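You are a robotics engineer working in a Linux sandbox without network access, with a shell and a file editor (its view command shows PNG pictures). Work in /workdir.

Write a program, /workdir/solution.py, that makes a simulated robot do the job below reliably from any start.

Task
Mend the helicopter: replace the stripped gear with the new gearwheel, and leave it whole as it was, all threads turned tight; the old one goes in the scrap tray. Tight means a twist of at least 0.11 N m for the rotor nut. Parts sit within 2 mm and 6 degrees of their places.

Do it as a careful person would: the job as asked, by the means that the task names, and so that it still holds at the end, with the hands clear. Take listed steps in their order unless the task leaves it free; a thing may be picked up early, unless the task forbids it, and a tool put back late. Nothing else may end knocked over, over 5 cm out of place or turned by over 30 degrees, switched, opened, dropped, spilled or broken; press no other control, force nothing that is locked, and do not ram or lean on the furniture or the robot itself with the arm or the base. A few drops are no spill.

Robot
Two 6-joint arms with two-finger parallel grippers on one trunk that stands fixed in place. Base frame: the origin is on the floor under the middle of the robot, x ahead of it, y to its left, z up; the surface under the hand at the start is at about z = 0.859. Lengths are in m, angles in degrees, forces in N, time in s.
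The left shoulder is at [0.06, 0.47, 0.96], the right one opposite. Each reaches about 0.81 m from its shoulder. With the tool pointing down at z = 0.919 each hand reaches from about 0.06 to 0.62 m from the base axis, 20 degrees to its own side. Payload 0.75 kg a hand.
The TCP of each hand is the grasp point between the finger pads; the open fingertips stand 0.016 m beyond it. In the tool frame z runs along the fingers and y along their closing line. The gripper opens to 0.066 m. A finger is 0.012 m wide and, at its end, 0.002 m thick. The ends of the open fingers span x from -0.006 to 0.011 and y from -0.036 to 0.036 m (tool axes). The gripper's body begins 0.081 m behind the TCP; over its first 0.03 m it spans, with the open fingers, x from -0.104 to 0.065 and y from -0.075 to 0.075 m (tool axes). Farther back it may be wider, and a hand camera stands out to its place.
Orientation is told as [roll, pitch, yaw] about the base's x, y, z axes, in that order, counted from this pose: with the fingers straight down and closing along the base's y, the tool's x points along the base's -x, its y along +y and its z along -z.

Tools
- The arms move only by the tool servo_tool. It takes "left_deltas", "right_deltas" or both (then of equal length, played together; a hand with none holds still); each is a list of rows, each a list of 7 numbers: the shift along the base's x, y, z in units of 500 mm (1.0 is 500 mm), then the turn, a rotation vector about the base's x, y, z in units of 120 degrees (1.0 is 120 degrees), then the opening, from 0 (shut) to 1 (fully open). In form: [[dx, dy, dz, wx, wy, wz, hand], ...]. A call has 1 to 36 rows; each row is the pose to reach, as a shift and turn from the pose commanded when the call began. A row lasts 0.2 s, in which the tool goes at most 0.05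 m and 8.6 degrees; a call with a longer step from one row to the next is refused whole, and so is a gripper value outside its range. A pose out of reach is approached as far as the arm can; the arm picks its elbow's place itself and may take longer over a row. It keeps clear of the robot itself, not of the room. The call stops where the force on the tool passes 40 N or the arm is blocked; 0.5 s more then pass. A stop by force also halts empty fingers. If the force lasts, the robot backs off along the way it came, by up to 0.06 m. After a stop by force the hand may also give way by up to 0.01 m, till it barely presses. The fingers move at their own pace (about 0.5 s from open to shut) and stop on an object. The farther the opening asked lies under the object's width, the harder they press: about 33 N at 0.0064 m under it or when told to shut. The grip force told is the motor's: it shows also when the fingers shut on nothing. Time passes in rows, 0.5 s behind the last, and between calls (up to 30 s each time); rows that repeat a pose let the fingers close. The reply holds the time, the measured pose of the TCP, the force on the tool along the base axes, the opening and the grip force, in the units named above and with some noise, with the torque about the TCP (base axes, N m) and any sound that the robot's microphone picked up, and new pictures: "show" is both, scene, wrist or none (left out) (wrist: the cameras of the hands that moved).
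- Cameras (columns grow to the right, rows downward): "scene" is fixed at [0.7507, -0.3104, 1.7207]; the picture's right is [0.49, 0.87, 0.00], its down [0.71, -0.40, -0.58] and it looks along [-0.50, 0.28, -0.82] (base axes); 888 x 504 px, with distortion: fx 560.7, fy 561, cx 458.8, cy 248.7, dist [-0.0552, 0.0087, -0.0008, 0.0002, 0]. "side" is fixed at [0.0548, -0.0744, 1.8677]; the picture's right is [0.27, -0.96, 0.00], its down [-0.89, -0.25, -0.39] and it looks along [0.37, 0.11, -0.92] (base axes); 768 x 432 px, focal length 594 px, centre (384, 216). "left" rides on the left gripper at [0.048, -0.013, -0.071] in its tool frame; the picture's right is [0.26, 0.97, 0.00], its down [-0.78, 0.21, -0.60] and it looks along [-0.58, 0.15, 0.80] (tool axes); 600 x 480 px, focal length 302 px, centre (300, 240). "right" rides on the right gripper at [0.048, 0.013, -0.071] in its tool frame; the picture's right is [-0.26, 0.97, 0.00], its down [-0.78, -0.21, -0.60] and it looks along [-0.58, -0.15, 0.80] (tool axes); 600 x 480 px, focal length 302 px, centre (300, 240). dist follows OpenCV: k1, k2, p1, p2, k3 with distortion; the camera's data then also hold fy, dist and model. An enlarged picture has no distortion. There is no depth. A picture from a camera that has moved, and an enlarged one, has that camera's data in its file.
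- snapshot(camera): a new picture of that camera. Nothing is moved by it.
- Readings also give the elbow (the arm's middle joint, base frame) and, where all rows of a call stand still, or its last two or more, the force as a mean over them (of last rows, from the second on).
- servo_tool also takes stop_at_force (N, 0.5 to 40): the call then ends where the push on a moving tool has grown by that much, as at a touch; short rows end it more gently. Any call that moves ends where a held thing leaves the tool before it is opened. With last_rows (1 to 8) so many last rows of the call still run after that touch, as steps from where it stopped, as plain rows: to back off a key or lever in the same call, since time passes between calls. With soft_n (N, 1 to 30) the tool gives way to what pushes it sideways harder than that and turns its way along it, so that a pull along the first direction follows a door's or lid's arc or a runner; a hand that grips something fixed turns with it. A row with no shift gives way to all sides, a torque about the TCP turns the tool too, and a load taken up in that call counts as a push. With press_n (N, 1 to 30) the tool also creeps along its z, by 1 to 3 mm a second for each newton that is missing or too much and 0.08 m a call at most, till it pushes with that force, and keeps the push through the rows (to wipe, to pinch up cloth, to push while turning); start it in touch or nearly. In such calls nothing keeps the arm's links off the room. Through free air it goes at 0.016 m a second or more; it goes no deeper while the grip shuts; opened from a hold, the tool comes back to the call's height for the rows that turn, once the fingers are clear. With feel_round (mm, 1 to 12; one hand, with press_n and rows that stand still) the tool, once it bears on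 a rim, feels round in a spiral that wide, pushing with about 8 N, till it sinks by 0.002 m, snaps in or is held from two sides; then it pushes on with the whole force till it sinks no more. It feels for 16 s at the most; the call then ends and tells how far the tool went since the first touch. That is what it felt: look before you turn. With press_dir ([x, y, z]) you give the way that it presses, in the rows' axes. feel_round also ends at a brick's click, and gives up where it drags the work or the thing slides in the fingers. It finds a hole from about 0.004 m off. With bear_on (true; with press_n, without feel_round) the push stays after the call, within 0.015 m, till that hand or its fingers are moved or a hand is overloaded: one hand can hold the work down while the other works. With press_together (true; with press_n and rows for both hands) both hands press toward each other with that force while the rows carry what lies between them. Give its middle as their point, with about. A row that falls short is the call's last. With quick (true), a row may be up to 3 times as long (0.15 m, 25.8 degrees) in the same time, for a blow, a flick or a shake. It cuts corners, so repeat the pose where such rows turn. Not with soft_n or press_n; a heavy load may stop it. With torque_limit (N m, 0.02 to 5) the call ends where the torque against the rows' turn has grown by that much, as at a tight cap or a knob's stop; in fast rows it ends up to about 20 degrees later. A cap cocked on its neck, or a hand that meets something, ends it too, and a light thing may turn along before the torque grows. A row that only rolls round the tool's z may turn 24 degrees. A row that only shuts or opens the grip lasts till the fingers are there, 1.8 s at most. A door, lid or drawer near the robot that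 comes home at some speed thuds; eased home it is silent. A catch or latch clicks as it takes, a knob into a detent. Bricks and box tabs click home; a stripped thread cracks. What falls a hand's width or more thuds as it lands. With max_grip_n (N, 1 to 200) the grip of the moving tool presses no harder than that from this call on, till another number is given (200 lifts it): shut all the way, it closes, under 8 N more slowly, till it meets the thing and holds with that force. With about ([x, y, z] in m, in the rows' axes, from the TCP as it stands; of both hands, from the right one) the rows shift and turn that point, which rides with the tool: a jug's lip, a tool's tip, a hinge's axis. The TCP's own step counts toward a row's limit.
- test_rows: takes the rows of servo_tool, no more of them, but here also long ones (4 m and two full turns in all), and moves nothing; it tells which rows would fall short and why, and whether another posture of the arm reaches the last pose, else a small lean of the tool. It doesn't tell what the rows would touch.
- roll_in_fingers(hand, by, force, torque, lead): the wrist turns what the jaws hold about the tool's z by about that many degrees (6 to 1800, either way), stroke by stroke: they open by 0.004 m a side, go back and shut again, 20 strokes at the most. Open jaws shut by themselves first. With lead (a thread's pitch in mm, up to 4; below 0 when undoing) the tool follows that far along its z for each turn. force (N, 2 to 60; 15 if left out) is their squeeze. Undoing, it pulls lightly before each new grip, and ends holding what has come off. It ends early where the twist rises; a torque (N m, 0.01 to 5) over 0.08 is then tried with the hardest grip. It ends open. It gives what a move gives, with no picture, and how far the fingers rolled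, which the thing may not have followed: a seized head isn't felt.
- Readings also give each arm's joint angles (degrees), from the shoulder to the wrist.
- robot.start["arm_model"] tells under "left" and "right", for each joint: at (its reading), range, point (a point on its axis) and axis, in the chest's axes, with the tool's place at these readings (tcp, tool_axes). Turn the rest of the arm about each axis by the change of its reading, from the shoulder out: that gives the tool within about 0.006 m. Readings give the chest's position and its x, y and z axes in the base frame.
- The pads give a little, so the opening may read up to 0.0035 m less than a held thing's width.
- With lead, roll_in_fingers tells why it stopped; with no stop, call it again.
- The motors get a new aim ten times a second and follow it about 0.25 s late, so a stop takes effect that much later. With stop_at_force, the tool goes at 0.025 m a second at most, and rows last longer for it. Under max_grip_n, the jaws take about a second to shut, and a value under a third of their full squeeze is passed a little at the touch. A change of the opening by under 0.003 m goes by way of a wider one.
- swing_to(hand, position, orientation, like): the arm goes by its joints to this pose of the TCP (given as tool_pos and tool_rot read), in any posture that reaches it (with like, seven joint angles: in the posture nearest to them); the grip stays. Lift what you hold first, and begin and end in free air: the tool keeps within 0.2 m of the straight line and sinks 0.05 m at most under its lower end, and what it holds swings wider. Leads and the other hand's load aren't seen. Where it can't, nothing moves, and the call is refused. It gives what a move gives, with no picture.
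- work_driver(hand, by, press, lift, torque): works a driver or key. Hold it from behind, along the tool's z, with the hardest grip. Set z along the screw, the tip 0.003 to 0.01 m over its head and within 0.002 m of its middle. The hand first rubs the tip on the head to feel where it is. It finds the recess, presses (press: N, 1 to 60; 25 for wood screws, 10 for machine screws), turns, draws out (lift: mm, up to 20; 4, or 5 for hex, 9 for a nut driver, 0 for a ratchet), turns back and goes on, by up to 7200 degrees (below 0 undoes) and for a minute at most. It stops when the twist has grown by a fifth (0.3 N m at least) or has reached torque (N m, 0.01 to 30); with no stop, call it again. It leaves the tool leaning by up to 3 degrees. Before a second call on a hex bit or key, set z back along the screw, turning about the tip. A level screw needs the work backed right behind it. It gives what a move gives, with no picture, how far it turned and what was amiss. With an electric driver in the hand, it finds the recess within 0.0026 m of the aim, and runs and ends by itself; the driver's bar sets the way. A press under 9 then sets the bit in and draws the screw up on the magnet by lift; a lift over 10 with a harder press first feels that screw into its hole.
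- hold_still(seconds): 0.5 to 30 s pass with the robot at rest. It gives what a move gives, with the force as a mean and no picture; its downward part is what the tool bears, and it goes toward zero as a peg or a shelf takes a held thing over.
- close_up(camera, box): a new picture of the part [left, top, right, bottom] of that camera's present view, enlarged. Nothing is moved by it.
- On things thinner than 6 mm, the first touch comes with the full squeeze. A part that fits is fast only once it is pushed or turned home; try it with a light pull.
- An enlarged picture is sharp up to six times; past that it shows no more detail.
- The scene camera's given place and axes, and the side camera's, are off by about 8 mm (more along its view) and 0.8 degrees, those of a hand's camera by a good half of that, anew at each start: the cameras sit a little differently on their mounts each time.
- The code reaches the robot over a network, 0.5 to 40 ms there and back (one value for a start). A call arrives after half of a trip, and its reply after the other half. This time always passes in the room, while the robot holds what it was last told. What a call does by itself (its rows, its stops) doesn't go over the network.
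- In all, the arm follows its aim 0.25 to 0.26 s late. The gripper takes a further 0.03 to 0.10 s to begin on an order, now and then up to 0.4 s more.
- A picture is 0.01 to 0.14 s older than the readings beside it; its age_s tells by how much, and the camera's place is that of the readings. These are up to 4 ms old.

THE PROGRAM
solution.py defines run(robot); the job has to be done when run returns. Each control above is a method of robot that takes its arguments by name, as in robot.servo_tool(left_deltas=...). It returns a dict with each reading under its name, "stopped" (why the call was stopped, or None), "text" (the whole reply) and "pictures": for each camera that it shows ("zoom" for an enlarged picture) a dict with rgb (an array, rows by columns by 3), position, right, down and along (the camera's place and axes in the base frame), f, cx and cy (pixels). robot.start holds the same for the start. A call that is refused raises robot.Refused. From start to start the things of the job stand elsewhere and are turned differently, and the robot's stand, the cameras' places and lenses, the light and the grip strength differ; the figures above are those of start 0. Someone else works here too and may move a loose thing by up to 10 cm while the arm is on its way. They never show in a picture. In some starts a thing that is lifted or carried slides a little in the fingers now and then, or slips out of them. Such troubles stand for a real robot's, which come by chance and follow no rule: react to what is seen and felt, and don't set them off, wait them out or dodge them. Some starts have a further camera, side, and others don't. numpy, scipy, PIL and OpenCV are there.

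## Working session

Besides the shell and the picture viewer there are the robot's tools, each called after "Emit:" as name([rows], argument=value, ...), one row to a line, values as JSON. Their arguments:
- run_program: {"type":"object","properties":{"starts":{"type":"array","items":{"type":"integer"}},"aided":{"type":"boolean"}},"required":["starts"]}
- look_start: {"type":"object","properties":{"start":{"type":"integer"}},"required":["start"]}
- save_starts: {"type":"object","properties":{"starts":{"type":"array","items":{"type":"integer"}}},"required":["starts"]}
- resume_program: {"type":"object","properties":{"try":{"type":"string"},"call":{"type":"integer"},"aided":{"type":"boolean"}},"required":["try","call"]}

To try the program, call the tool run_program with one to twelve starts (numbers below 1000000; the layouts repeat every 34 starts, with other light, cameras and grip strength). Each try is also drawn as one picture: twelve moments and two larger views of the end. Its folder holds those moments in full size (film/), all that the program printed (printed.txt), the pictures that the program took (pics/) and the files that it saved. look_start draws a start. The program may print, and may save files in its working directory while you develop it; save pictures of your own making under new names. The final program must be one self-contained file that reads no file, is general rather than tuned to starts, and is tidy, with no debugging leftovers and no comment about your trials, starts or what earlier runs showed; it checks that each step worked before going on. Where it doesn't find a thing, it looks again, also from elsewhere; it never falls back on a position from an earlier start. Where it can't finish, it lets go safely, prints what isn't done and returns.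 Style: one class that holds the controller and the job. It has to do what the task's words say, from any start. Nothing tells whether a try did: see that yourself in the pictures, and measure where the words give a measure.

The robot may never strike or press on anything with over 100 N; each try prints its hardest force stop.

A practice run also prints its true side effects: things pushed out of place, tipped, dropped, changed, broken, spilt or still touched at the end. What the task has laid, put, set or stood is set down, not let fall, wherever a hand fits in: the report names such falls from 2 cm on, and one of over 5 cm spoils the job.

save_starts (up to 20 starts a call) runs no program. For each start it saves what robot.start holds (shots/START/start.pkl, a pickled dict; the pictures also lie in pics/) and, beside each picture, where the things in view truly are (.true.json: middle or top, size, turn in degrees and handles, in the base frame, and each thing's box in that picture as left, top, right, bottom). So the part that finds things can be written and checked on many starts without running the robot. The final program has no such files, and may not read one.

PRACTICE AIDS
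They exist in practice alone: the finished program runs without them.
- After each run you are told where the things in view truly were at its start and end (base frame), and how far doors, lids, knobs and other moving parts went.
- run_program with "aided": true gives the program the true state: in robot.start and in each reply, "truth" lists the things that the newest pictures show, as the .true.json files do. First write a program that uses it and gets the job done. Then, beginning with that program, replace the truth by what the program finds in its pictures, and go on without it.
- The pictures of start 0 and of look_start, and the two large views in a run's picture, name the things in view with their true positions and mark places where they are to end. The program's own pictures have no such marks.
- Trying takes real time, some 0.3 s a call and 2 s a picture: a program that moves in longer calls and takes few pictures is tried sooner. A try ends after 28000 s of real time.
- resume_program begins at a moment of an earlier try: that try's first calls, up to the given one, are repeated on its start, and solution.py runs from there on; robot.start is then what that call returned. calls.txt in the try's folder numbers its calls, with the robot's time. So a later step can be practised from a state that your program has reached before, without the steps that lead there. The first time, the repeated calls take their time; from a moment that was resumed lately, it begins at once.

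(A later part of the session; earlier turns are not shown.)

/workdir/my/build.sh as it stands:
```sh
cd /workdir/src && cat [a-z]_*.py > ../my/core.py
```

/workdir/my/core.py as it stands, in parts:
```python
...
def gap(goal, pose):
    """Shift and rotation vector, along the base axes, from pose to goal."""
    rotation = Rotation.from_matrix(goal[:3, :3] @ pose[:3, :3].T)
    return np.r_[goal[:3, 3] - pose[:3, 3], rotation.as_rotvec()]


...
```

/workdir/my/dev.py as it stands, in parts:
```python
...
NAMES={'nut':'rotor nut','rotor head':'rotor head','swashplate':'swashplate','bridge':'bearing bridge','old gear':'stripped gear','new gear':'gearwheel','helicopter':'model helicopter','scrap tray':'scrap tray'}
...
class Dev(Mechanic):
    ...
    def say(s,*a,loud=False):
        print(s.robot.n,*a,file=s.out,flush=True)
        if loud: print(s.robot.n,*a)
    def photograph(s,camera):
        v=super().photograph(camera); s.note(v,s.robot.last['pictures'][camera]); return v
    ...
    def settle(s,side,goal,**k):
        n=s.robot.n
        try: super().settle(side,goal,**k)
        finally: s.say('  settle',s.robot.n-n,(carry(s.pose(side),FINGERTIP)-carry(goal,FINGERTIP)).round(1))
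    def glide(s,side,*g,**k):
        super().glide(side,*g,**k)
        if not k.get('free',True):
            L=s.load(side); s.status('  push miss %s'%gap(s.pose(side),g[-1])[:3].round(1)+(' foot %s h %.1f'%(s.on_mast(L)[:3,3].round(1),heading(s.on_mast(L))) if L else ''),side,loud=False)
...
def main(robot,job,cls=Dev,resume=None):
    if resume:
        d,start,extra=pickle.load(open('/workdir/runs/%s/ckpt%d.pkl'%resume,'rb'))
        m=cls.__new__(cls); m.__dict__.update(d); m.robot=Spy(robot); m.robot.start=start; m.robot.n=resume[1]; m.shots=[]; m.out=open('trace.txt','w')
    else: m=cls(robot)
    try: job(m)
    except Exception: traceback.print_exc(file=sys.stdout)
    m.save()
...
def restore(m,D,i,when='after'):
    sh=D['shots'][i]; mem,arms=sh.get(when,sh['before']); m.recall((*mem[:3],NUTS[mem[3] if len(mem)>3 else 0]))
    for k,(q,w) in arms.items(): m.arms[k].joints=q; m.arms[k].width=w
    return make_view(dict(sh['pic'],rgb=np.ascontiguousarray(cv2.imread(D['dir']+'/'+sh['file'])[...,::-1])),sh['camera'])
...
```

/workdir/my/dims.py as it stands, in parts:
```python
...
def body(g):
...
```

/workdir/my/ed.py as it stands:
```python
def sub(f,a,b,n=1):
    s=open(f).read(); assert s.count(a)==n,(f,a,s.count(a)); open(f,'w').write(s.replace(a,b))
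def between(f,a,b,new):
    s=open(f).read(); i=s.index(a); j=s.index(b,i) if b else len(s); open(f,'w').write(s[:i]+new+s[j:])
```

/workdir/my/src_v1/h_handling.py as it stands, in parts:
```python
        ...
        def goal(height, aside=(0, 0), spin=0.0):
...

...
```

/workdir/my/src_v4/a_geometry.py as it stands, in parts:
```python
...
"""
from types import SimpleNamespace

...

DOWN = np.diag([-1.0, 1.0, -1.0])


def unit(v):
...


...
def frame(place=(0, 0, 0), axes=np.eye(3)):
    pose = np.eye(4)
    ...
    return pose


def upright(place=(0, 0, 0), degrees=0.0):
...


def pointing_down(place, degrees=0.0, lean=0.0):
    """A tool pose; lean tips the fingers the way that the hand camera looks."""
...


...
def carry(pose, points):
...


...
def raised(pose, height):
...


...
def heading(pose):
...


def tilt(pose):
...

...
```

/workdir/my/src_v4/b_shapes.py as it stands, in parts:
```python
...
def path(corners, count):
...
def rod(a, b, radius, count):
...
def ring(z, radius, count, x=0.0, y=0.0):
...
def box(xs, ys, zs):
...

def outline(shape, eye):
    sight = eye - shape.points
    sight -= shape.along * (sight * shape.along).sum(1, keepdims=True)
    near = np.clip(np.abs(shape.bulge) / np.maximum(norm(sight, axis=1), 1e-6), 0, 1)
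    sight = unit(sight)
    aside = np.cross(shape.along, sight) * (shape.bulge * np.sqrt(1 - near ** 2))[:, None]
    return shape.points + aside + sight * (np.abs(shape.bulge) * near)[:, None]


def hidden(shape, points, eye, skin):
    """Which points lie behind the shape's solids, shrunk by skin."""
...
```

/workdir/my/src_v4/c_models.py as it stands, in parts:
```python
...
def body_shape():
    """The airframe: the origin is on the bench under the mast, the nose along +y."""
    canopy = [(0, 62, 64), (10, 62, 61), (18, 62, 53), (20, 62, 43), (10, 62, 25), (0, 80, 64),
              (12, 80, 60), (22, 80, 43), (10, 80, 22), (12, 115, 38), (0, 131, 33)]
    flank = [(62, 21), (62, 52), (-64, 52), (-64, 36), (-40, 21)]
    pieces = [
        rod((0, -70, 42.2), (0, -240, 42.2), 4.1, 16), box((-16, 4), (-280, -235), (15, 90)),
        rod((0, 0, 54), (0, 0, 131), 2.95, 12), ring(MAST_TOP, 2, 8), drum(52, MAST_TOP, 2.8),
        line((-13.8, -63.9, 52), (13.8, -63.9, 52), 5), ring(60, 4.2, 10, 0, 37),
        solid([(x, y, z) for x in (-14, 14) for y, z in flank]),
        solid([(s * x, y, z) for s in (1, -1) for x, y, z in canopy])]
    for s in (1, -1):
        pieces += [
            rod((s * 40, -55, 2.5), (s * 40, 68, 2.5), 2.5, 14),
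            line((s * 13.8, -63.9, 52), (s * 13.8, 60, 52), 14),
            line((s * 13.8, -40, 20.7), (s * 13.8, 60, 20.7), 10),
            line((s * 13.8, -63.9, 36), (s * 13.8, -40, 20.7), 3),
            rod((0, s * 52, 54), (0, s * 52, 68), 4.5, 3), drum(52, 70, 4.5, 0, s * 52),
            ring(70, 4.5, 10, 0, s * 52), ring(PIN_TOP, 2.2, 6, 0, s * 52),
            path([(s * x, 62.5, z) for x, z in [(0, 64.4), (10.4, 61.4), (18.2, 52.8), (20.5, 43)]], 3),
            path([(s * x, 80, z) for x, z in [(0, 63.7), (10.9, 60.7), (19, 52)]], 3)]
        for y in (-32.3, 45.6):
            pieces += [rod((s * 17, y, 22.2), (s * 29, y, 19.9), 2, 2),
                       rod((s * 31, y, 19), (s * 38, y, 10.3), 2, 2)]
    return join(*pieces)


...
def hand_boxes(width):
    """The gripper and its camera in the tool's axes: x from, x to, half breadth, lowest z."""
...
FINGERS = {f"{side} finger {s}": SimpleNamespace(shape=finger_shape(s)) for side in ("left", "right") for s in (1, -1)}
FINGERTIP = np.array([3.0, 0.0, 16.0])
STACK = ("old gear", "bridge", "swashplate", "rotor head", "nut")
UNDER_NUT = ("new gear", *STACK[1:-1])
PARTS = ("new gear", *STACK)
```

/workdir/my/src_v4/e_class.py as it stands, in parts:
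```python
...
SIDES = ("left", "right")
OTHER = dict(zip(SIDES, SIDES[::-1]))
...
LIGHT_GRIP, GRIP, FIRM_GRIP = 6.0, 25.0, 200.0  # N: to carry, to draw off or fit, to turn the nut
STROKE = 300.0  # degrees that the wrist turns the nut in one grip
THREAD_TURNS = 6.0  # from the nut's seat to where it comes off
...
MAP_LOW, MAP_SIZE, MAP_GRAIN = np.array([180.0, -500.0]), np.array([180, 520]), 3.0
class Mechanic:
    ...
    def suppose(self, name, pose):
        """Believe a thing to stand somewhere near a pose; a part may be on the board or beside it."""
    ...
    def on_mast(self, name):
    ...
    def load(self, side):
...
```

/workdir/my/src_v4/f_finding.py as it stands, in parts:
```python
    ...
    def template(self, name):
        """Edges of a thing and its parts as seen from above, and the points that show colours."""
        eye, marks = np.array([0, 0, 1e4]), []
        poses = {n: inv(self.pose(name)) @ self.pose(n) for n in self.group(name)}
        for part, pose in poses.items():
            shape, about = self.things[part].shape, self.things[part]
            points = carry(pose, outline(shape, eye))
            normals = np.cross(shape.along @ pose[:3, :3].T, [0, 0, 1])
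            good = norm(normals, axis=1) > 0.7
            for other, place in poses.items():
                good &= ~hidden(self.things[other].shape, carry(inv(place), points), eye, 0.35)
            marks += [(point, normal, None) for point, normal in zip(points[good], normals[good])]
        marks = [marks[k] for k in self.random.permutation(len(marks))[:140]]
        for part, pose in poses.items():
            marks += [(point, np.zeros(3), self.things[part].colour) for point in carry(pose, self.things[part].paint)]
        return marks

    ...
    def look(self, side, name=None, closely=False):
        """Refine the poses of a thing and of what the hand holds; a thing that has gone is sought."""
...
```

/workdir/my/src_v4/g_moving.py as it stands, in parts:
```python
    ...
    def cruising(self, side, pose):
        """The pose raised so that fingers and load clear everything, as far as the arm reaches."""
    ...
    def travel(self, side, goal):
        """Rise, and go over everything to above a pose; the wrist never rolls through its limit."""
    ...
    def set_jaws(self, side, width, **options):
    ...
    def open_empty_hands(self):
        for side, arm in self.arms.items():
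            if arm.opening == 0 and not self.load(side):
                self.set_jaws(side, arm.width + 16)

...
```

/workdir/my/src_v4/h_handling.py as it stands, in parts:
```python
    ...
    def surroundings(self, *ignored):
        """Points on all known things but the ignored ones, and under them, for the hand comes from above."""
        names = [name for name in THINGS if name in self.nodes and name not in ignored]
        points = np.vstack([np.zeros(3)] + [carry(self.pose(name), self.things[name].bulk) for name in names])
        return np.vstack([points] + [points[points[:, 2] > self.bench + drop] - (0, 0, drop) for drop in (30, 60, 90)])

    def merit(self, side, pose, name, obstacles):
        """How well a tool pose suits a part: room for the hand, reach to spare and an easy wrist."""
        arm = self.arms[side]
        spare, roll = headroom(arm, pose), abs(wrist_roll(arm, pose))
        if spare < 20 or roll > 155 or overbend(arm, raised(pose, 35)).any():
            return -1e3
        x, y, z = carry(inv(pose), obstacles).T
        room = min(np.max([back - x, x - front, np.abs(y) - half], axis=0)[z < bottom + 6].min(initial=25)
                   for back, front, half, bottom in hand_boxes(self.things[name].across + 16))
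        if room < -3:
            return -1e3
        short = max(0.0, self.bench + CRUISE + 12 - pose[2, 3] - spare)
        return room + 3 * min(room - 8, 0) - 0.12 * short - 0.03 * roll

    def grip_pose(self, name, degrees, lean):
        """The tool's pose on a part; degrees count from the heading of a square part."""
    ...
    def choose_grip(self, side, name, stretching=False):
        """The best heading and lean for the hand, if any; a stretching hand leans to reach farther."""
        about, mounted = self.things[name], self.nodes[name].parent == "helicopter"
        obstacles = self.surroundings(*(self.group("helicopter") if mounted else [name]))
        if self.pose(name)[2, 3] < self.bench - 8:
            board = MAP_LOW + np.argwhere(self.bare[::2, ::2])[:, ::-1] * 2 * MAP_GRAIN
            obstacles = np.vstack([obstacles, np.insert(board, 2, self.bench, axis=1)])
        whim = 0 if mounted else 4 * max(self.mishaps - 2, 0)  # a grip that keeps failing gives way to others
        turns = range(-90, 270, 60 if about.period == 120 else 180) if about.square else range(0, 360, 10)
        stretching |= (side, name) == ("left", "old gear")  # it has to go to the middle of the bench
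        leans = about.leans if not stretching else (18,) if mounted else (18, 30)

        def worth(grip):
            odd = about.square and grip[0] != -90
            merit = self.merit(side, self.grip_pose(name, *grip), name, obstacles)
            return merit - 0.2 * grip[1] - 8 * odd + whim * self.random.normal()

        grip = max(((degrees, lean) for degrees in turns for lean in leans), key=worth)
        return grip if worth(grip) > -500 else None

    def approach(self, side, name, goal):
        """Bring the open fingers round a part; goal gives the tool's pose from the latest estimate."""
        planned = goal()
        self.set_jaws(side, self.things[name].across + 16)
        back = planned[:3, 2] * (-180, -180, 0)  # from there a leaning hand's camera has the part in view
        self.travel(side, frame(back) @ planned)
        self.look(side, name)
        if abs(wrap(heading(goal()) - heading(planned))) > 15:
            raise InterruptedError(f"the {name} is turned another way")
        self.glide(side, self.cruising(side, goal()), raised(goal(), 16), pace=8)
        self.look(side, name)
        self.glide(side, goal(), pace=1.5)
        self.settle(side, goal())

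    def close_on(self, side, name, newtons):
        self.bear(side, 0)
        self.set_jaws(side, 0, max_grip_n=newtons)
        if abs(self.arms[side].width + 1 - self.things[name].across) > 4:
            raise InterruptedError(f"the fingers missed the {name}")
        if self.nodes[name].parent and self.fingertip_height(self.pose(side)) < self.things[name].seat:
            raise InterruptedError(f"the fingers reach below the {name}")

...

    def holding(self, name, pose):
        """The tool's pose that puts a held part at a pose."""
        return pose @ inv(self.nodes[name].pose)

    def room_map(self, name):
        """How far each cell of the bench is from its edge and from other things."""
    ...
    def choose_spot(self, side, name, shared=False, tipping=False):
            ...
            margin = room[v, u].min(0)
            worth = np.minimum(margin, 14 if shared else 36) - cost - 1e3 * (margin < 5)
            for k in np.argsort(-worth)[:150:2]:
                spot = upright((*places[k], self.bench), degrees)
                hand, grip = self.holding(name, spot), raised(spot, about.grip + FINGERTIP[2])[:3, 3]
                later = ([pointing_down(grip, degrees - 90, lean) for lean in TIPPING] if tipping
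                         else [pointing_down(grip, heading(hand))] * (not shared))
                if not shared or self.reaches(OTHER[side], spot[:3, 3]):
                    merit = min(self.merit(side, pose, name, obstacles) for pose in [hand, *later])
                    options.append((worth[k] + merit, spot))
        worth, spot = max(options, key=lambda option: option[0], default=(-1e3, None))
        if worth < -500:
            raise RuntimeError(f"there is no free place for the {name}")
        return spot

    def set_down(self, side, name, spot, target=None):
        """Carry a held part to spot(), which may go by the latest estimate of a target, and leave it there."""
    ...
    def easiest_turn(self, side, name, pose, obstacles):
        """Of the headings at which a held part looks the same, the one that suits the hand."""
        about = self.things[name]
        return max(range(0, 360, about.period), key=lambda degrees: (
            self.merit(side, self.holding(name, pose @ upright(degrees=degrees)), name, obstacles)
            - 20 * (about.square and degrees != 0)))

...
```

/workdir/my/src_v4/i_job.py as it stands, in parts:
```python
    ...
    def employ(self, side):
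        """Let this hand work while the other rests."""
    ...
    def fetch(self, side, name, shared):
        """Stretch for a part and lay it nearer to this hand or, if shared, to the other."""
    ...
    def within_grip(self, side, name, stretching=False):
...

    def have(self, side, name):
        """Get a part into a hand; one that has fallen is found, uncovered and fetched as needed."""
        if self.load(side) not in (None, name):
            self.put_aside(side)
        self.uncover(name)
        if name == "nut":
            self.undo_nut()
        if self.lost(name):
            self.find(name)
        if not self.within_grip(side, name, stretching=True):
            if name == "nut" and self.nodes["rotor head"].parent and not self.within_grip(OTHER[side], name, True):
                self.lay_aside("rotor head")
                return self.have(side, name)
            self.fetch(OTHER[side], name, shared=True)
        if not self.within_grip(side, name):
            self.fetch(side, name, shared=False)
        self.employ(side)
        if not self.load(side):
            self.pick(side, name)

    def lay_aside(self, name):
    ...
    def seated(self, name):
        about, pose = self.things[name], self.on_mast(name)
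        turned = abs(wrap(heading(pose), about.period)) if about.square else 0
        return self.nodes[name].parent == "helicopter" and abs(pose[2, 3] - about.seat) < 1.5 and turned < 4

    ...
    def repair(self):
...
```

View /workdir/my/m.png

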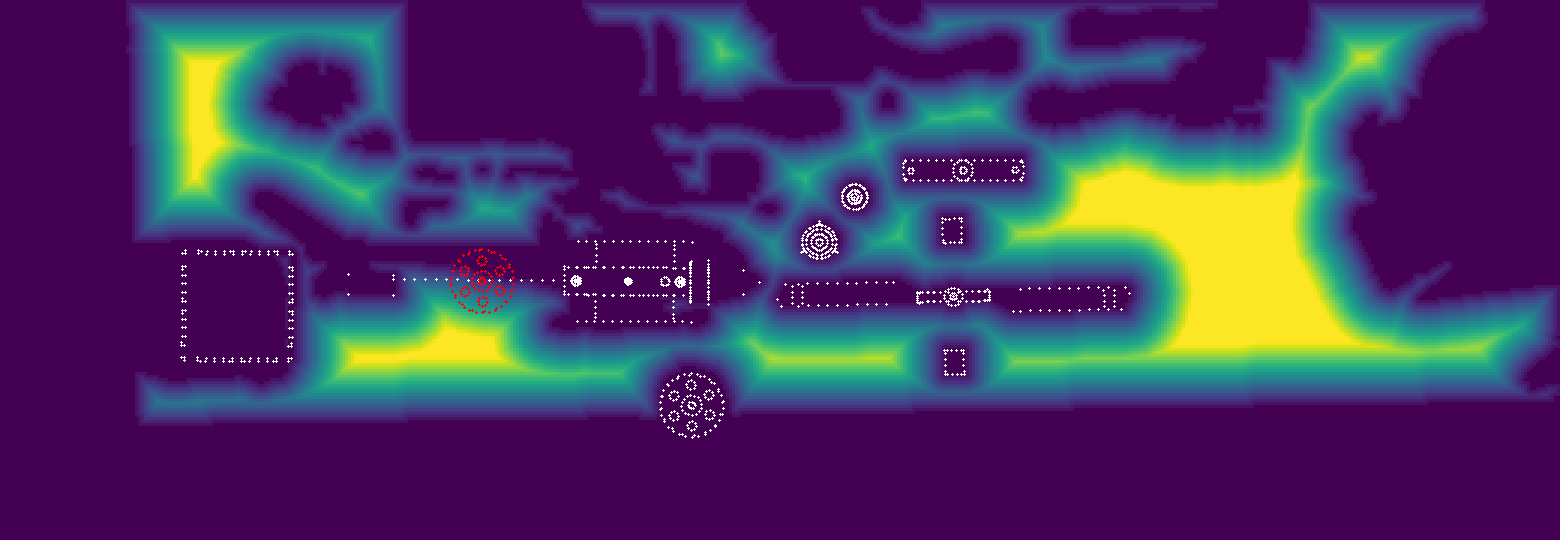

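```bash
cd /workdir/my; cat > e2.py <<'E'
from ed import *
C='../src/c_models.py'; B='../src/b_shapes.py'; H='../src/h_handling.py'; I='../src/i_job.py'; E='../src/e_class.py'
import glob
def where(a):
    r=[f for f in sorted(glob.glob('../src/[a-z]_*.py')) if a in open(f).read()]; assert len(r)==1,(a,r); return r[0]
def s(a,b,n=1): sub(where(a),a,b,n)
s('''        rod((0, -70, 42.2), (0, -240, 42.2), 4.1, 16), box((-16, 4), (-280, -235), (15, 90)),
''','''        rod((0, -70, 42.2), (0, -240, 42.2), 4.1, 16), box((-2.8, 2.8), (-240, -64), (39.4, 45)),
        box((-16, 4), (-280, -235), (15, 90)),
''')
s('''FINGERTIP = np.array([3.0, 0.0, 16.0])
''','''FINGERTIP, FINGER_HEEL = np.array([3.0, 0.0, 16.0]), np.array([8.7, 0.0, 16.0])
''')
s('''STROKE = 300.0''','''GAPE = 16.0  # how much wider than a part the jaws open round it
STROKE = 300.0''')
s('self.set_jaws(side, arm.width + 16)','self.set_jaws(side, arm.width + GAPE)')
s('''        return np.vstack([points] + [points[points[:, 2] > self.bench + drop] - (0, 0, drop) for drop in (30, 60, 90)])

    def merit(self, side, pose, name, obstacles):
        """How well a tool pose suits a part: room for the hand, reach to spare and an easy wrist."""
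''','''        layers = [points] + [points[points[:, 2] > self.bench + drop] - (0, 0, drop) for drop in (30, 60, 90)]
        if self.pose(ignored[0])[2, 3] < self.bench - 8:
            board = MAP_LOW + np.argwhere(self.bare[::2, ::2])[:, ::-1] * 2 * MAP_GRAIN
            layers.append(np.insert(board, 2, self.bench, axis=1))
        return np.vstack(layers)

    def covered(self, name):
        """Whether a loose part lies under something, so that it cannot be lifted straight up."""
        points = carry(self.pose(name), self.things[name].bulk)
        return any(hidden(self.things[other].shape, carry(inv(self.pose(other)), points), ZENITH, -1).any()
                   for other in ("helicopter", "rotor head") if other != name)

    def merit(self, side, pose, width, obstacles):
        """How well a tool pose suits: room for jaws opened to a width, reach to spare and an easy wrist."""
''')
s('hand_boxes(self.things[name].across + 16))','hand_boxes(width))')
s('''        if self.pose(name)[2, 3] < self.bench - 8:
            board = MAP_LOW + np.argwhere(self.bare[::2, ::2])[:, ::-1] * 2 * MAP_GRAIN
            obstacles = np.vstack([obstacles, np.insert(board, 2, self.bench, axis=1)])
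''','''        if not mounted and self.mishaps < 5 and self.covered(name):
            return None
''')
s('self.merit(side, self.grip_pose(name, *grip), name, obstacles)','self.merit(side, self.grip_pose(name, *grip), about.across + GAPE, obstacles)')
s('self.merit(side, pose, name, obstacles) for pose','self.merit(side, pose, about.across + GAPE, obstacles) for pose')
s('upright(degrees=degrees)), name, obstacles)','upright(degrees=degrees)), about.across + GAPE, obstacles)')
between(H,'    def approach(','    def close_on(','''    def approach(self, side, name, goal, shut=False):
        """Bring the fingers to a part; goal gives the tool's pose from the latest estimate."""
        def look_again(mm):
            planned = goal()
            self.look(side, name)
            if (norm(gap(goal(), planned).reshape(2, 3), axis=1) > (mm, np.radians(15))).any():
                raise InterruptedError(f"the {name} does not lie as it did")

        self.set_jaws(side, 0 if shut else self.things[name].across + GAPE)
        back = goal()[:3, 2] * (-180, -180, 0)  # from there a leaning hand's camera has the part in view
        self.travel(side, frame(back) @ goal())
        look_again(25)
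        self.glide(side, self.cruising(side, goal()), raised(goal(), 16), pace=8)
        look_again(9)
        self.glide(side, goal(), pace=1.5)
        self.settle(side, goal())

''')
s('''        self.set_jaws(side, self.things[name].across + 16)
        self.glide(side, raised(self.pose(side), min(35''','''        self.set_jaws(side, self.things[name].across + GAPE)
        self.glide(side, raised(self.pose(side), min(35''')
s('''    def holding(self, name, pose):
''','''    def ways_out(self, name):
        """Ways to drag a part into the open: their worth, the hand, its pose on the part's top and the shift."""
        pose, room, obstacles = self.pose(name), self.room_map(name), self.surroundings(name)
        tops = carry(pose, np.vstack([top_corners(body, 4) for body in self.things[name].shape.solids]))
        for shift in ring(0, 55, 24).points:
            top = tops[(tops @ shift).argmax()]
            u, v = np.clip((pose[:2, 3] + shift[:2] - MAP_LOW) / MAP_GRAIN, 0, MAP_SIZE - 1).astype(int)
            for side, degrees, lean in product(SIDES, range(0, 360, 30), (10, 25)):
                touch = pointing_down(top, degrees, lean) @ frame(-FINGER_HEEL)
                merit = min(self.merit(side, hand, 0, obstacles) for hand in (touch, frame(shift) @ touch))
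                yield merit + min(room[v, u], 45), side, touch, shift

    def drag_clear(self, name):
        """Drag a part that no hand can get at into the open, with the shut fingertips pressed on its top."""
        worth, side, touch, shift = max(self.ways_out(name), key=lambda way: way[0])
        start = self.pose(name)
        if worth < -500:
            self.suppose(name, start)
            raise InterruptedError(f"the {name} is out of reach")
        self.employ(side)
        self.approach(side, name, lambda: frame(self.pose(name)[:3, 3] - start[:3, 3]) @ raised(touch, 5), shut=True)
        self.glide(side, raised(self.pose(side), -10), pace=1, free=False)
        self.suppose(name, frame(shift) @ start)
        self.glide(side, frame(shift) @ raised(self.pose(side), -5), pace=2.5, free=False)
        self.glide(side, raised(self.pose(side), 20), pace=4)
        raise InterruptedError(f"the {name} had to be dragged clear")

    def holding(self, name, pose):
''')
s('''def outline(shape, eye):''','''def top_corners(body, inset):
    corners = body.corners[body.corners[:, 2] > body.corners[:, 2].max() - 0.5]
    return corners - np.clip(corners - corners.mean(0), -inset, inset)


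def outline(shape, eye):''')
s('''DOWN = np.diag([-1.0, 1.0, -1.0])
''','''DOWN = np.diag([-1.0, 1.0, -1.0])
ZENITH = np.array([0.0, 0.0, 1e4])
''')
s('''from types import''','''from itertools import product
from types import''')
s('''        eye, marks = np.array([0, 0, 1e4]), []
        poses = {n''','''        marks, poses = [], {n''')
s('points = carry(pose, outline(shape, eye))','points = carry(pose, outline(shape, ZENITH))')
s('carry(inv(place), points), eye, 0.35)','carry(inv(place), points), ZENITH, 0.35)')
s('''        if not self.within_grip(side, name, stretching=True):
            if name == "nut" and self.nodes["rotor head"].parent and not self.within_grip(OTHER[side], name, True):
                self.lay_aside("rotor head")
                return self.have(side, name)
            self.fetch(OTHER[side], name, shared=True)
''','''        if not any(self.within_grip(hand, name, stretching=True) for hand in SIDES):
            self.clear_way_to(name)
        if not self.within_grip(side, name, stretching=True):
            self.fetch(OTHER[side], name, shared=True)
''')
s('''    def have(self, side, name):
''','''    def clear_way_to(self, name):
        """Do something about a part that no hand can grip; the step then has to begin anew."""
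        if self.nodes[name].parent:
            raise RuntimeError(f"the {name} is out of reach")
        if name == "nut" and self.nodes["rotor head"].parent:
            self.lay_aside("rotor head")
        else:
            self.drag_clear(name)
        raise InterruptedError(f"the {name} could not be gripped where it lay")

    def have(self, side, name):
''')
s('''        raise InterruptedError(f"the {name} had to be dragged clear")
''','')
s('''            self.suppose(name, start)
            raise InterruptedError(f"the {name} is out of reach")
''','''            return self.suppose(name, start)
''')
s('abs(pose[2, 3] - about.seat) < 1.5 and turned < 4','abs(pose[2, 3] - about.seat) < 2.3 and turned < 4')
E
python3 e2.py && bash build.sh && cat > t6.py <<'E'
from dev import *
import time
m,D=load('../runs/031_start214'); N=len(D['shots']); v=restore(m,D,N-1); m.bare=D['bare']; m.bench=m.pose('helicopter')[2,3]
print([(n,m.covered(n)) for n in PARTS])
t=time.time(); W=sorted(m.ways_out('old gear'),key=lambda w:-w[0]); print(time.time()-t)
for w,side,T,sh in W[:6]: print(round(w,1),side,carry(inv(m.pose('helicopter'))@T,FINGER_HEEL),heading(T),180-tilt(T),sh)
E
python3 t6.py
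```

```text
[('new gear', False), ('old gear', True), ('bridge', False), ('swashplate', False), ('rotor head', False), ('nut', False)]
1.1521251201629639
57.3 right [ -26.04 -144.87    4.78] -0.0 25.0 [-54.53   7.18   0.  ]
56.3 right [ -24.76 -156.7     4.78] -0.0 25.0 [-54.53  -7.18   0.  ]
56.3 right [ -24.76 -156.7     4.78] -0.0 25.0 [-50.81 -21.05   0.  ]
54.6 right [ -22.89 -160.12    4.78] -0.0 25.0 [-43.63 -33.48   0.  ]
53.5 right [ -22.69 -133.45    4.77] -0.0 25.0 [-50.81  21.05   0.  ]
52.6 left [ -26.04 -144.87    4.78] -30.00000000000003 25.0 [-54.53   7.18   0.  ]
```

```bash
cd /workdir/my; cat > e2.py <<'E'
from ed import *
H='../src/h_handling.py'
sub(H,'''        self.glide(side, raised(self.pose(side), -10), pace=1, free=False)
        self.suppose(name, frame(shift) @ start)
        self.glide(side, frame(shift) @ raised(self.pose(side), -5), pace=2.5, free=False)
''','''        pressed = raised(self.pose(side), -10)
        self.suppose(name, frame(shift) @ start)
        self.glide(side, pressed, frame(shift) @ pressed, pace=2, free=False)
''')
E
python3 e2.py; bash build.sh; cat >> ed.py <<'E'
import glob
def where(a):
    r=[f for f in sorted(glob.glob('/workdir/src/[a-z]_*.py')) if a in open(f).read()]; assert len(r)==1,(a,r); return r[0]
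def s(a,b,n=1): sub(where(a),a,b,n)
def btw(a,b,new): between(where(a),a,b,new)
E
python3 dry.py 3 | tail -5
```

```text
spot (left, nut, False) [ 83. 244.] -120;grip (left, rotor head, False) (-90, 0);spot (left, rotor head, False) [  2. 343.] 0;grip (left, swashplate, False) (-90, 0);spot (left, swashplate, False) [ 74. 172.] 90;grip (left, bridge, False) (-90, 0);spot (left, bridge, False) [ 83. 451.] 180;grip (left, old gear, False) (320, 18);spot (left, old gear, True) [ -88. -116.] -30;grip (right, old gear, False) (60, 10);grip (left, new gear, False) (320, 0);grip (left, bridge, False) (-90, 0);grip (left, swashplate, False) (-90, 0);grip (left, rotor head, False) (-90, 0);grip (left, nut, False) (350, 0);
Stopped: the nut does not take the thread. Not done: start the nut; tighten the nut; see that all parts sit right.
3 calls 633 pics 187 t 1099 cpu 50
```

Emit:
run_program(starts=[214,217], aided=true)

```text
start 214: the program ran to its end; ended at 1438 s after 747 calls; force stops 0; side effects: none; picture: runs/032_start214/film.png
truly, at the start (base frame, m): gearwheel middle [0.322, 0.199, 0.876], turned 179.0 degrees; bearing bridge middle [0.448, 0.12, 0.945], turned -90.0 degrees; swashplate middle [0.448, 0.12, 0.961], turned -90.0 degrees; rotor head middle [0.448, 0.12, 0.985], turned -90.0 degrees; rotor nut middle [0.448, 0.12, 1.006], turned -90.0 degrees; stripped gear middle [0.448, 0.12, 0.928], turned -90.0 degrees; scrap tray top [0.413, -0.265, 0.872], turned -90.0 degrees; model helicopter middle [0.448, 0.042, 0.938], turned -90.0 degrees; scrap tray middle [0.413, -0.265, 0.881], turned -90.0 degrees; nut driver middle [0.605, 0.27, 0.877], turned 180.0 degrees
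truly, at the end (base frame, m): gearwheel middle [0.44, 0.119, 0.928], turned 149.0 degrees; bearing bridge middle [0.44, 0.119, 0.945], turned 89.0 degrees; swashplate middle [0.44, 0.119, 0.961], turned -91.0 degrees; rotor head middle [0.44, 0.119, 0.985], turned -91.0 degrees; rotor nut middle [0.44, 0.119, 1.006], turned 122.0 degrees; stripped gear middle [0.416, -0.264, 0.88], turned -120.0 degrees; scrap tray top [0.413, -0.265, 0.872], turned -90.0 degrees; white battery plug middle [0.607, 0.56, 0.872], turned 179.0 degrees; white battery minus lead middle [0.609, 0.633, 0.872]; white battery plus lead middle [0.616, 0.633, 0.872]; scrap tray middle [0.413, -0.265, 0.881], turned -90.0 degrees
truly, parts that move: pitch stick turns from 0 (shut) to 27 (open) degrees: -0 at the start, -0 to -0 on the way, -0 at the end; roll gimbal turns from 0 (shut) to 25 (open) degrees: 0 at the start, 0 to 0 on the way, 0 at the end; tape measure hook slides from 0 (shut) to 50 (open) mm: -0 at the start, -0 to -0 on the way, -0 at the end; rear left motor turns from 0 (shut) to 360 (open) degrees: -0 at the start, -0 to -0 on the way, -0 at the end; throttle stick turns from -27 (shut) to 27 (open) degrees: -27 at the start, -27 to -27 on the way, -27 at the end; temperature dial turns from 0 (shut) to 240 (open) degrees: 0 at the start, 0 to 0 on the way, 0 at the end; transmitter power switch turns from -12 (shut) to 12 (open) degrees: -12 at the start, -12 to -12 on the way, -12 at the end; yaw gimbal turns from 0 (shut) to 25 (open) degrees: 0 at the start, 0 to 0 on the way, 0 at the end
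Trying again: the bridge was not where it had been.
The nut is tight at about 0.23 N m.
The helicopter is mended.

start 217: the program ran to its end; ended at 1281 s after 689 calls; force stops 0; side effects: none; picture: runs/032_start217/film.png
truly, at the start (base frame, m): gearwheel middle [0.302, 0.259, 0.876], turned 5.0 degrees; bearing bridge middle [0.398, 0.07, 0.945], turned -90.0 degrees; swashplate middle [0.398, 0.07, 0.961], turned -90.0 degrees; rotor head middle [0.398, 0.07, 0.985], turned -90.0 degrees; rotor nut middle [0.398, 0.07, 1.006], turned -90.0 degrees; stripped gear middle [0.398, 0.07, 0.928], turned -90.0 degrees; scrap tray top [0.363, -0.315, 0.872], turned -90.0 degrees; model helicopter middle [0.398, -0.008, 0.938], turned -90.0 degrees; scrap tray middle [0.363, -0.315, 0.881], turned -90.0 degrees; nut driver middle [0.555, 0.22, 0.877], turned 180.0 degrees; speed controller board middle [0.59, 0.09, 0.882], turned -90.0 degrees; flight battery middle [0.615, 0.291, 0.883], turned 91.0 degrees
truly, at the end (base frame, m): gearwheel middle [0.392, 0.079, 0.928], turned -32.0 degrees; bearing bridge middle [0.391, 0.08, 0.945], turned -92.0 degrees; swashplate middle [0.391, 0.08, 0.961], turned -92.0 degrees; rotor head middle [0.391, 0.08, 0.985], turned -92.0 degrees; rotor nut middle [0.392, 0.08, 1.006], turned 125.0 degrees; stripped gear middle [0.359, -0.311, 0.88], turned -92.0 degrees; scrap tray top [0.363, -0.315, 0.872], turned -90.0 degrees; scrap tray middle [0.363, -0.315, 0.881], turned -90.0 degrees; white battery minus lead middle [0.559, 0.583, 0.872]; white battery plug middle [0.557, 0.51, 0.872], turned 179.0 degrees; white battery plus lead middle [0.566, 0.583, 0.872]; flight battery middle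 [0.558, 0.679, 0.883], turned -91.0 degrees; blue battery plug middle [0.61, 0.46, 0.872], turned 1.0 degrees; orange battery plug middle [0.631, 0.55, 0.872], turned -178.0 degrees; orange battery minus lead middle [0.629, 0.623, 0.872]; tape measure middle [0.504, 0.854, 0.881], turned -114.0 degrees
truly, parts that move: pitch stick turns from 0 (shut) to 27 (open) degrees: -0 at the start, -0 to -0 on the way, -0 at the end; roll gimbal turns from 0 (shut) to 25 (open) degrees: 0 at the start, 0 to 0 on the way, 0 at the end; tape measure hook slides from 0 (shut) to 50 (open) mm: -0 at the start, -0 to -0 on the way, -0 at the end; rear left motor turns from 0 (shut) to 360 (open) degrees: -0 at the start, -0 to -0 on the way, -0 at the end; temperature dial turns from 0 (shut) to 240 (open) degrees: 0 at the start, 0 to 0 on the way, 0 at the end; throttle stick turns from -27 (shut) to 27 (open) degrees: -27 at the start, -27 to -27 on the way, -27 at the end; transmitter power switch turns from -12 (shut) to 12 (open) degrees: -12 at the start, -12 to -12 on the way, -12 at the end; yaw gimbal turns from 0 (shut) to 25 (open) degrees: 0 at the start, 0 to 0 on the way, 0 at the end
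Trying again: the fingers reach below the nut.
The nut is tight at about 0.22 N m.
The helicopter is mended.
```

```bash
cd /workdir/my; grep -n "bridge" ../runs/032_start214/trace.txt | cut -c1-170 | head -40; grep -n -B14 -A3 MISHAP ../runs/032_start217/trace.txt | cut -c1-200
```

```text
113:242 STEP lay_aside bridge t=487
114:242 grip ('left', 'bridge', False) (-90, 0)
116:246   see#53 bridge in helicopter True [0.58] [ 0.  -0.2 70.2] h -0.0 t 0.1 [0.443, 0.121, 0.945] -89.0 0
118:248   see#54 bridge in helicopter True [0.52] [ 0.  -0.2 70.4] h 0.0 t 0.1 [0.443, 0.121, 0.945] -89.0 0
123:259   see#55 bridge in left True [0.62] [ 3.1  0.1 17.5] h -90.2 t 179.3 [0.444, 0.12, 1.022] -89.0 0
125:260 spot ('left', 'bridge', False) [ 84. 454.] -179
126:264   see#57 bridge in left True [0.57] [ 3.   0.1 17.5] h -90.3 t 179.3 [0.517, 0.575, 0.886] 91.0 1
128:269   see#58 bridge in None True [0.64] [513.6 571.2 868.3] h -178.9 t 0.0 [0.518, 0.575, 0.875] 91.0 0
189:361 STEP mount bridge t=761
190:361 grip ('left', 'bridge', False) (-90, 0)
191:365   see#87 bridge in None True [0.64] [513.6 571.9 868.6] h -179.0 t 0.0 [0.518, 0.575, 0.875] 91.0 0
192:367   see#88 bridge in None False [0.05, 0.02, -0.02] [513.6 571.9 868.6] h -179.0 t 0.0 [0.57, 0.528, 0.875] 91.0 0
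193:370   see#89 bridge in None True [0.0, 0.05, 0.6] [565.8 525.5 870.2] h 1.2 t 0.0 [0.57, 0.528, 0.875] 91.0 0
194:372   see#90 bridge in None True [0.62] [565.9 525.9 870.2] h 1.1 t 0.0 [0.57, 0.528, 0.875] 91.0 0
195:372 MISHAP mount bridge the bridge was not where it had been
196:372 grip ('left', 'bridge', False) (-90, 0)
197:375   see#91 bridge in None True [0.63] [565.9 525.2 869.5] h 1.1 t 0.0 [0.57, 0.528, 0.875] 91.0 0
198:377   see#92 bridge in None True [0.59] [566.  525.4 868.7] h 1.2 t 0.0 [0.57, 0.528, 0.875] 91.0 0
203:384   see#93 bridge in left True [0.57] [ 4.2  0.1 18.4] h -89.9 t 179.6 [0.57, 0.528, 0.905] 91.0 0
204:387   see#95 bridge in left True [0.55] [ 4.4  0.2 18.5] h -90.0 t 178.7 [0.44, 0.118, 1.044] 91.0 1
214:401   see#97 bridge in left True [0.5] [ 4.4  0.2 18.2] h -90.0 t 178.9 [0.442, 0.121, 0.96] 90.0 1
219:407   see#98 bridge in helicopter True [0.49] [ 0.1 -0.  70.6] h -0.2 t 0.1 [0.443, 0.121, 0.945] 91.0 0
310-524   settle 2 [ 0.3 -0.3 -1.5]
311-526   shut tip [  1.02  -2.75 136.34] yaw 101.5 tilt 0.1 F [4.5, -5.0, 3.4] Tz -0.02 w 22.9 g 32.8 
312-530   roll -300 turns 2.67 [48.0, -89.0, -89.0, -89.0] tip [  3.62  -0.32 134.97] yaw 162.0 tilt 0.4 F [5.6, -6.8, 13.1] Tz 0.14 w 22.9 g 32.8 
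313-536   roll 300 turns 2.67 [48.0, -89.0, -89.0, -89.0] tip [  0.61  -1.88 136.09] yaw 101.5 tilt 1.3 F [-2.7, 2.9, -2.0] Tz -0.1 w 36.3 g 0.0 
314-537   see#119 helicopter in None True [0.55] [405.4  82.8 868.7] h 1.8 t 0.0 [0.395, -0.002, 0.938] -89.0 0
315-537   see#119 nut/0 in helicopter True [0.63] [ -0.1  -0.1 134.6] h -0.0 t 0.0 [0.393, 0.076, 1.009] 48.0 0
316-540   settle 3 [0.8 0.4 0.5]
317-542   shut tip [  0.56  -2.08 136.14] yaw 101.6 tilt 0.4 F [-2.3, 2.0, -0.1] Tz -0.05 w 23.7 g 33.0 
318-546   roll -300 turns 1.83 [100.0, -89.0, -89.0, -89.0] tip [  4.47   0.52 134.86] yaw 162.0 tilt 0.7 F [-6.5, 5.7, 2.7] Tz 0.2 w 23.4 g 32.9 
319-552   roll 300 turns 1.83 [100.0, -89.0, -89.0, -89.0] tip [  4.03  -3.27 135.99] yaw 101.7 tilt 0.8 F [4.1, -4.8, 3.5] Tz -0.11 w 36.3 g 0.1 
320-553   see#120 helicopter in None True [0.51] [405.6  83.6 868.7] h 1.7 t 0.0 [0.395, -0.001, 0.938] -89.0 0
321-553   see#120 nut/0 in helicopter True [0.46, 0.45, 0.5] [ -0.1  -0.1 133.6] h -10.0 t 0.1 [0.394, 0.077, 1.008] 100.0 0
322-554   settle 1 [ 0.1 -0.7 -1.7]
323-556   shut tip [  0.68  -3.53 130.81] yaw 102.0 tilt 0.1 F [6.3, -6.8, -0.4] Tz 0.06 w 24.8 g 32.6 
324:556 MISHAP tighten_nut  the fingers reach below the nut
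325-560   see#121 helicopter in None True [0.52] [405.9  84.  868.7] h 1.7 t 0.0 [0.395, -0.001, 0.938] -89.0 0
326-560   see#121 nut/0 in helicopter True [0.57] [ -0.1  -0.1 133.5] h -10.0 t 0.1 [0.394, 0.077, 1.008] 100.0 0
327-562   see#122 helicopter in None True [0.52] [405.8  84.1 868.7] h 1.7 t 0.0 [0.395, -0.001, 0.938] -89.0 0
```

```bash
cd /workdir/my; python3 - <<'E'
from ed import *
s('''        headings = np.arange(0, self.things[name].period, np.degrees(2.5 * grain / radius))
''','''        half = self.things[name].period / 2
        headings = heading(self.pose(name)) + np.arange(-half, half, np.degrees(2.5 * grain / radius))
''')
E
bash build.sh; cat > shove.py <<'E'
from dev import *
class Shove(Dev):
    """test harness: pushes laid-aside parts under the helicopter"""
    plan={}
    def shove(s,name):
        (x0,y0),(x,y),r,side=s.plan[name]
        s.have('left',name); H=s.pose('helicopter')
        spot=H@upright((x0,y0,0),heading(s.on_mast(name))-(30 if y0<-60 and 'gear' in name else 0))
        s.set_down('left',name,lambda:spot)
        s.employ(side)
        p=s.on_mast(name)[:2,3]; d=unit(np.array([x,y])-p); deg=np.degrees(np.arctan2(d[1],d[0])); H=s.pose('helicopter')
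        start=H@pointing_down((*(p-d*(r+16)),3),deg,35)@frame(-FINGER_HEEL)
        end=H@pointing_down((*(np.array([x,y])-d*(r+7)),3),deg,35)@frame(-FINGER_HEEL)
        s.set_jaws(side,0); s.travel(side,start); s.glide(side,raised(start,15),pace=8); s.glide(side,start,pace=2); s.glide(side,end,pace=3,free=False); s.glide(side,raised(start,5),pace=6)
        s.photograph(side); t=s.robot.truth[NAMES[name]]
        s.say('SHOVED',name,carry(inv(H),np.array(t['centre'])*1e3).round(),t['tilt'],loud=True)
        s.suppose(name,H@upright((x,y,0),heading(s.on_mast(name))))
    def drag_clear(s,name):
        t=s.robot.truth[NAMES[name]]; a=np.array(t['centre']); w=max(s.ways_out(name),key=lambda w:w[0]); s.say('DRAG',name,round(w[0]),w[1],round(heading(w[2])),round(180-tilt(w[2])),w[3].round(),loud=True)
        super().drag_clear(name); s.photograph(s.working); t=s.robot.truth[NAMES[name]]; s.say(' dragged',((np.array(t['centre'])-a)*1e3).round(),t['tilt'],loud=True)
    def steps(s):
        out=super().steps()[:2]
        for n in ('nut','rotor head','swashplate','bridge','old gear'):
            out.append(('aside',s.lay_aside,n))
        for n in s.plan: out+=[('shove',s.shove,n),('aside',s.lay_aside,n)]
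        return out
E
cat > ../solution.py <<'E'
import sys; sys.path.insert(0,'/workdir/my')
from shove import *
Shove.plan={'old gear':((-70,-125),(-2,-135),32,'right'),'nut':((-70,110),(-14,105),12,'left'),'swashplate':((-75,95),(-20,100),17,'left')}
def run(robot): main(robot,lambda m:m.repair(),Shove)
E
```

```text
(no output)
```

Emit:
run_program(starts=[214,217], aided=true)

```text
start 214: the program ran to its end; ended at 1046 s after 475 calls; force stops 0; side effects: none; picture: runs/033_start214/film.png
truly, at the start (base frame, m): gearwheel middle [0.322, 0.199, 0.876], turned 179.0 degrees; bearing bridge middle [0.448, 0.12, 0.945], turned -90.0 degrees; swashplate middle [0.448, 0.12, 0.961], turned -90.0 degrees; rotor head middle [0.448, 0.12, 0.985], turned -90.0 degrees; rotor nut middle [0.448, 0.12, 1.006], turned -90.0 degrees; stripped gear middle [0.448, 0.12, 0.928], turned -90.0 degrees; scrap tray top [0.413, -0.265, 0.872], turned -90.0 degrees; model helicopter middle [0.448, 0.042, 0.938], turned -90.0 degrees; scrap tray middle [0.413, -0.265, 0.881], turned -90.0 degrees; nut driver middle [0.605, 0.27, 0.877], turned 180.0 degrees
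truly, at the end (base frame, m): gearwheel middle [0.322, 0.199, 0.876], turned 179.0 degrees; bearing bridge middle [0.572, 0.449, 0.875], turned 89.0 degrees; swashplate middle [0.509, 0.529, 0.877], turned -1.0 degrees; rotor head middle [0.447, 0.466, 0.883], turned -91.0 degrees; rotor nut middle [0.441, 0.25, 0.874], turned 39.0 degrees; stripped gear middle [0.356, 0.007, 0.876], turned -151.0 degrees; scrap tray top [0.413, -0.265, 0.872], turned -90.0 degrees; white battery plug middle [0.607, 0.56, 0.872], turned 179.0 degrees; white battery minus lead middle [0.609, 0.633, 0.872]; white battery plus lead middle [0.616, 0.633, 0.872]; scrap tray middle [0.413, -0.265, 0.881], turned -90.0 degrees
truly, parts that move: pitch stick turns from 0 (shut) to 27 (open) degrees: -0 at the start, -0 to -0 on the way, -0 at the end; roll gimbal turns from 0 (shut) to 25 (open) degrees: 0 at the start, 0 to 0 on the way, 0 at the end; tape measure hook slides from 0 (shut) to 50 (open) mm: -0 at the start, -0 to -0 on the way, -0 at the end; rear left motor turns from 0 (shut) to 360 (open) degrees: -0 at the start, -0 to -0 on the way, -0 at the end; throttle stick turns from -27 (shut) to 27 (open) degrees: -27 at the start, -27 to -27 on the way, -27 at the end; temperature dial turns from 0 (shut) to 240 (open) degrees: 0 at the start, 0 to 0 on the way, 0 at the end; transmitter power switch turns from -12 (shut) to 12 (open) degrees: -12 at the start, -12 to -12 on the way, -12 at the end; charge current dial turns from 0 (shut) to 240 (open) degrees: 0 at the start, 0 to 0 on the way, 0 at the end
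320 SHOVED old gear [ -13. -115.    9.] 0
326 DRAG old gear 62 left 0 25 [-51. -21.   0.]
340  dragged [-49. -19.   0.] 0
Trying again: the old gear could not be gripped where it lay.
396 SHOVED nut [ -7. 111.   7.] 0
402 DRAG nut -8 left -90 10 [-51. -21.   0.]
415  dragged [2. 1. 0.] 0
Trying again: the nut could not be gripped where it lay.
421 DRAG nut -10 left -90 10 [-51. -21.   0.]
430  dragged [5. 9. 0.] 0
Trying again: the nut could not be gripped where it lay.
436 DRAG nut -955 left 0 10 [-44.  33.   0.]
437  dragged [0. 0. 0.] 0
Trying again: the nut could not be gripped where it lay.
441 DRAG nut -955 left 0 10 [-44.  33.   0.]
442  dragged [0. 0. 0.] 0
Trying again: the nut could not be gripped where it lay.
446 DRAG nut -955 left 0 10 [-44.  33.   0.]
447  dragged [0. 0. 0.] 0
Trying again: the nut could not be gripped where it lay.
451 DRAG nut -955 left 0 10 [-44.  33.   0.]
452  dragged [0. 0. 0.] 0
Trying again: the nut could not be gripped where it lay.
456 DRAG nut -955 left 0 10 [-44.  33.   0.]
457  dragged [0. 0. 0.] 0
Trying again: the nut could not be gripped where it lay.
461 DRAG nut -955 left 0 10 [-44.  33.   0.]
462  dragged [0. 0. 0.] 0
Trying again: the nut could not be gripped where it lay.
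466 DRAG nut -955 left 0 10 [-44.  33.   0.]
467  dragged [0. 0. 0.] 0
Trying again: the nut could not be gripped where it lay.
471 DRAG nut -955 left 0 10 [-44.  33.   0.]
472  dragged [0. 0. 0.] 0
Trying again: the nut could not be gripped where it lay.
Stopped: it went wrong again and again. Not done: aside; shove; aside.

start 217: the program ran to its end; ended at 809 s after 394 calls; force stops 0; side effects: none; picture: runs/033_start217/film.png
truly, at the start (base frame, m): gearwheel middle [0.302, 0.259, 0.876], turned 5.0 degrees; bearing bridge middle [0.398, 0.07, 0.945], turned -90.0 degrees; swashplate middle [0.398, 0.07, 0.961], turned -90.0 degrees; rotor head middle [0.398, 0.07, 0.985], turned -90.0 degrees; rotor nut middle [0.398, 0.07, 1.006], turned -90.0 degrees; stripped gear middle [0.398, 0.07, 0.928], turned -90.0 degrees; scrap tray top [0.363, -0.315, 0.872], turned -90.0 degrees; model helicopter middle [0.398, -0.008, 0.938], turned -90.0 degrees; scrap tray middle [0.363, -0.315, 0.881], turned -90.0 degrees; nut driver middle [0.555, 0.22, 0.877], turned 180.0 degrees; speed controller board middle [0.59, 0.09, 0.882], turned -90.0 degrees; flight battery middle [0.615, 0.291, 0.883], turned 91.0 degrees
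truly, at the end (base frame, m): gearwheel middle [0.302, 0.259, 0.876], turned 5.0 degrees; bearing bridge middle [0.471, 0.532, 0.875], turned 91.0 degrees; swashplate middle [0.523, 0.396, 0.877], turned 0.0 degrees; rotor head middle [0.396, 0.426, 0.883], turned -90.0 degrees; rotor nut middle [0.38, 0.175, 0.874], turned 17.0 degrees; stripped gear middle [0.313, -0.003, 0.876], turned -150.0 degrees; scrap tray top [0.363, -0.315, 0.872], turned -90.0 degrees; scrap tray middle [0.363, -0.315, 0.881], turned -90.0 degrees; white battery minus lead middle [0.559, 0.583, 0.872]; white battery plug middle [0.557, 0.51, 0.872], turned 179.0 degrees; white battery plus lead middle [0.566, 0.583, 0.872]; flight battery middle [0.558, 0.679, 0.883], turned -91.0 degrees; blue battery plug middle [0.61, 0.46, 0.872], turned 1.0 degrees; orange battery plug middle [0.631, 0.55, 0.872], turned -178.0 degrees; orange battery minus lead middle [0.629, 0.623, 0.872]; tape measure middle [0.504, 0.854, 0.881], turned -114.0 degrees
truly, parts that move: pitch stick turns from 0 (shut) to 27 (open) degrees: -0 at the start, -0 to -0 on the way, -0 at the end; roll gimbal turns from 0 (shut) to 25 (open) degrees: 0 at the start, 0 to 0 on the way, 0 at the end; tape measure hook slides from 0 (shut) to 50 (open) mm: -0 at the start, -0 to -0 on the way, -0 at the end; rear left motor turns from 0 (shut) to 360 (open) degrees: -0 at the start, -0 to -0 on the way, -0 at the end; temperature dial turns from 0 (shut) to 240 (open) degrees: 0 at the start, 0 to 0 on the way, 0 at the end; throttle stick turns from -27 (shut) to 27 (open) degrees: -27 at the start, -27 to -27 on the way, -27 at the end; transmitter power switch turns from -12 (shut) to 12 (open) degrees: -12 at the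 start, -12 to -12 on the way, -12 at the end; charge current dial turns from 0 (shut) to 240 (open) degrees: 0 at the start, 0 to 0 on the way, 0 at the end
281 SHOVED old gear [ -58. -146.    7.] 0
339 SHOVED nut [-25. 102.   5.] 0
345 DRAG nut -964 left 0 10 [-51.  21.   0.]
346  dragged [0. 0. 0.] 0
Trying again: the nut could not be gripped where it lay.
350 DRAG nut -963 left 0 10 [-51.  21.   0.]
351  dragged [0. 0. 0.] 0
Trying again: the nut could not be gripped where it lay.
355 DRAG nut -963 left 0 10 [-51.  21.   0.]
356  dragged [0. 0. 0.] 0
Trying again: the nut could not be gripped where it lay.
360 DRAG nut -963 left 0 10 [-51.  21.   0.]
361  dragged [0. 0. 0.] 0
Trying again: the nut could not be gripped where it lay.
365 DRAG nut -963 left 0 10 [-51.  21.   0.]
366  dragged [0. 0. 0.] 0
Trying again: the nut could not be gripped where it lay.
370 DRAG nut -963 left 0 10 [-51.  21.   0.]
371  dragged [0. 0. 0.] 0
Trying again: the nut could not be gripped where it lay.
375 DRAG nut -965 left 0 10 [-51.  21.   0.]
376  dragged [0. 0. 0.] 0
Trying again: the nut could not be gripped where it lay.
380 DRAG nut -965 left 0 10 [-51.  21.   0.]
381  dragged [0. 0. 0.] 0
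Trying again: the nut could not be gripped where it lay.
385 DRAG nut -965 left 0 10 [-51.  21.   0.]
386  dragged [0. 0. 0.] 0
Trying again: the nut could not be gripped where it lay.
390 DRAG nut -965 left 0 10 [-51.  21.   0.]
391  dragged [0. 0. 0.] 0
Trying again: the nut could not be gripped where it lay.
Stopped: it went wrong again and again. Not done: aside; shove; aside.
```

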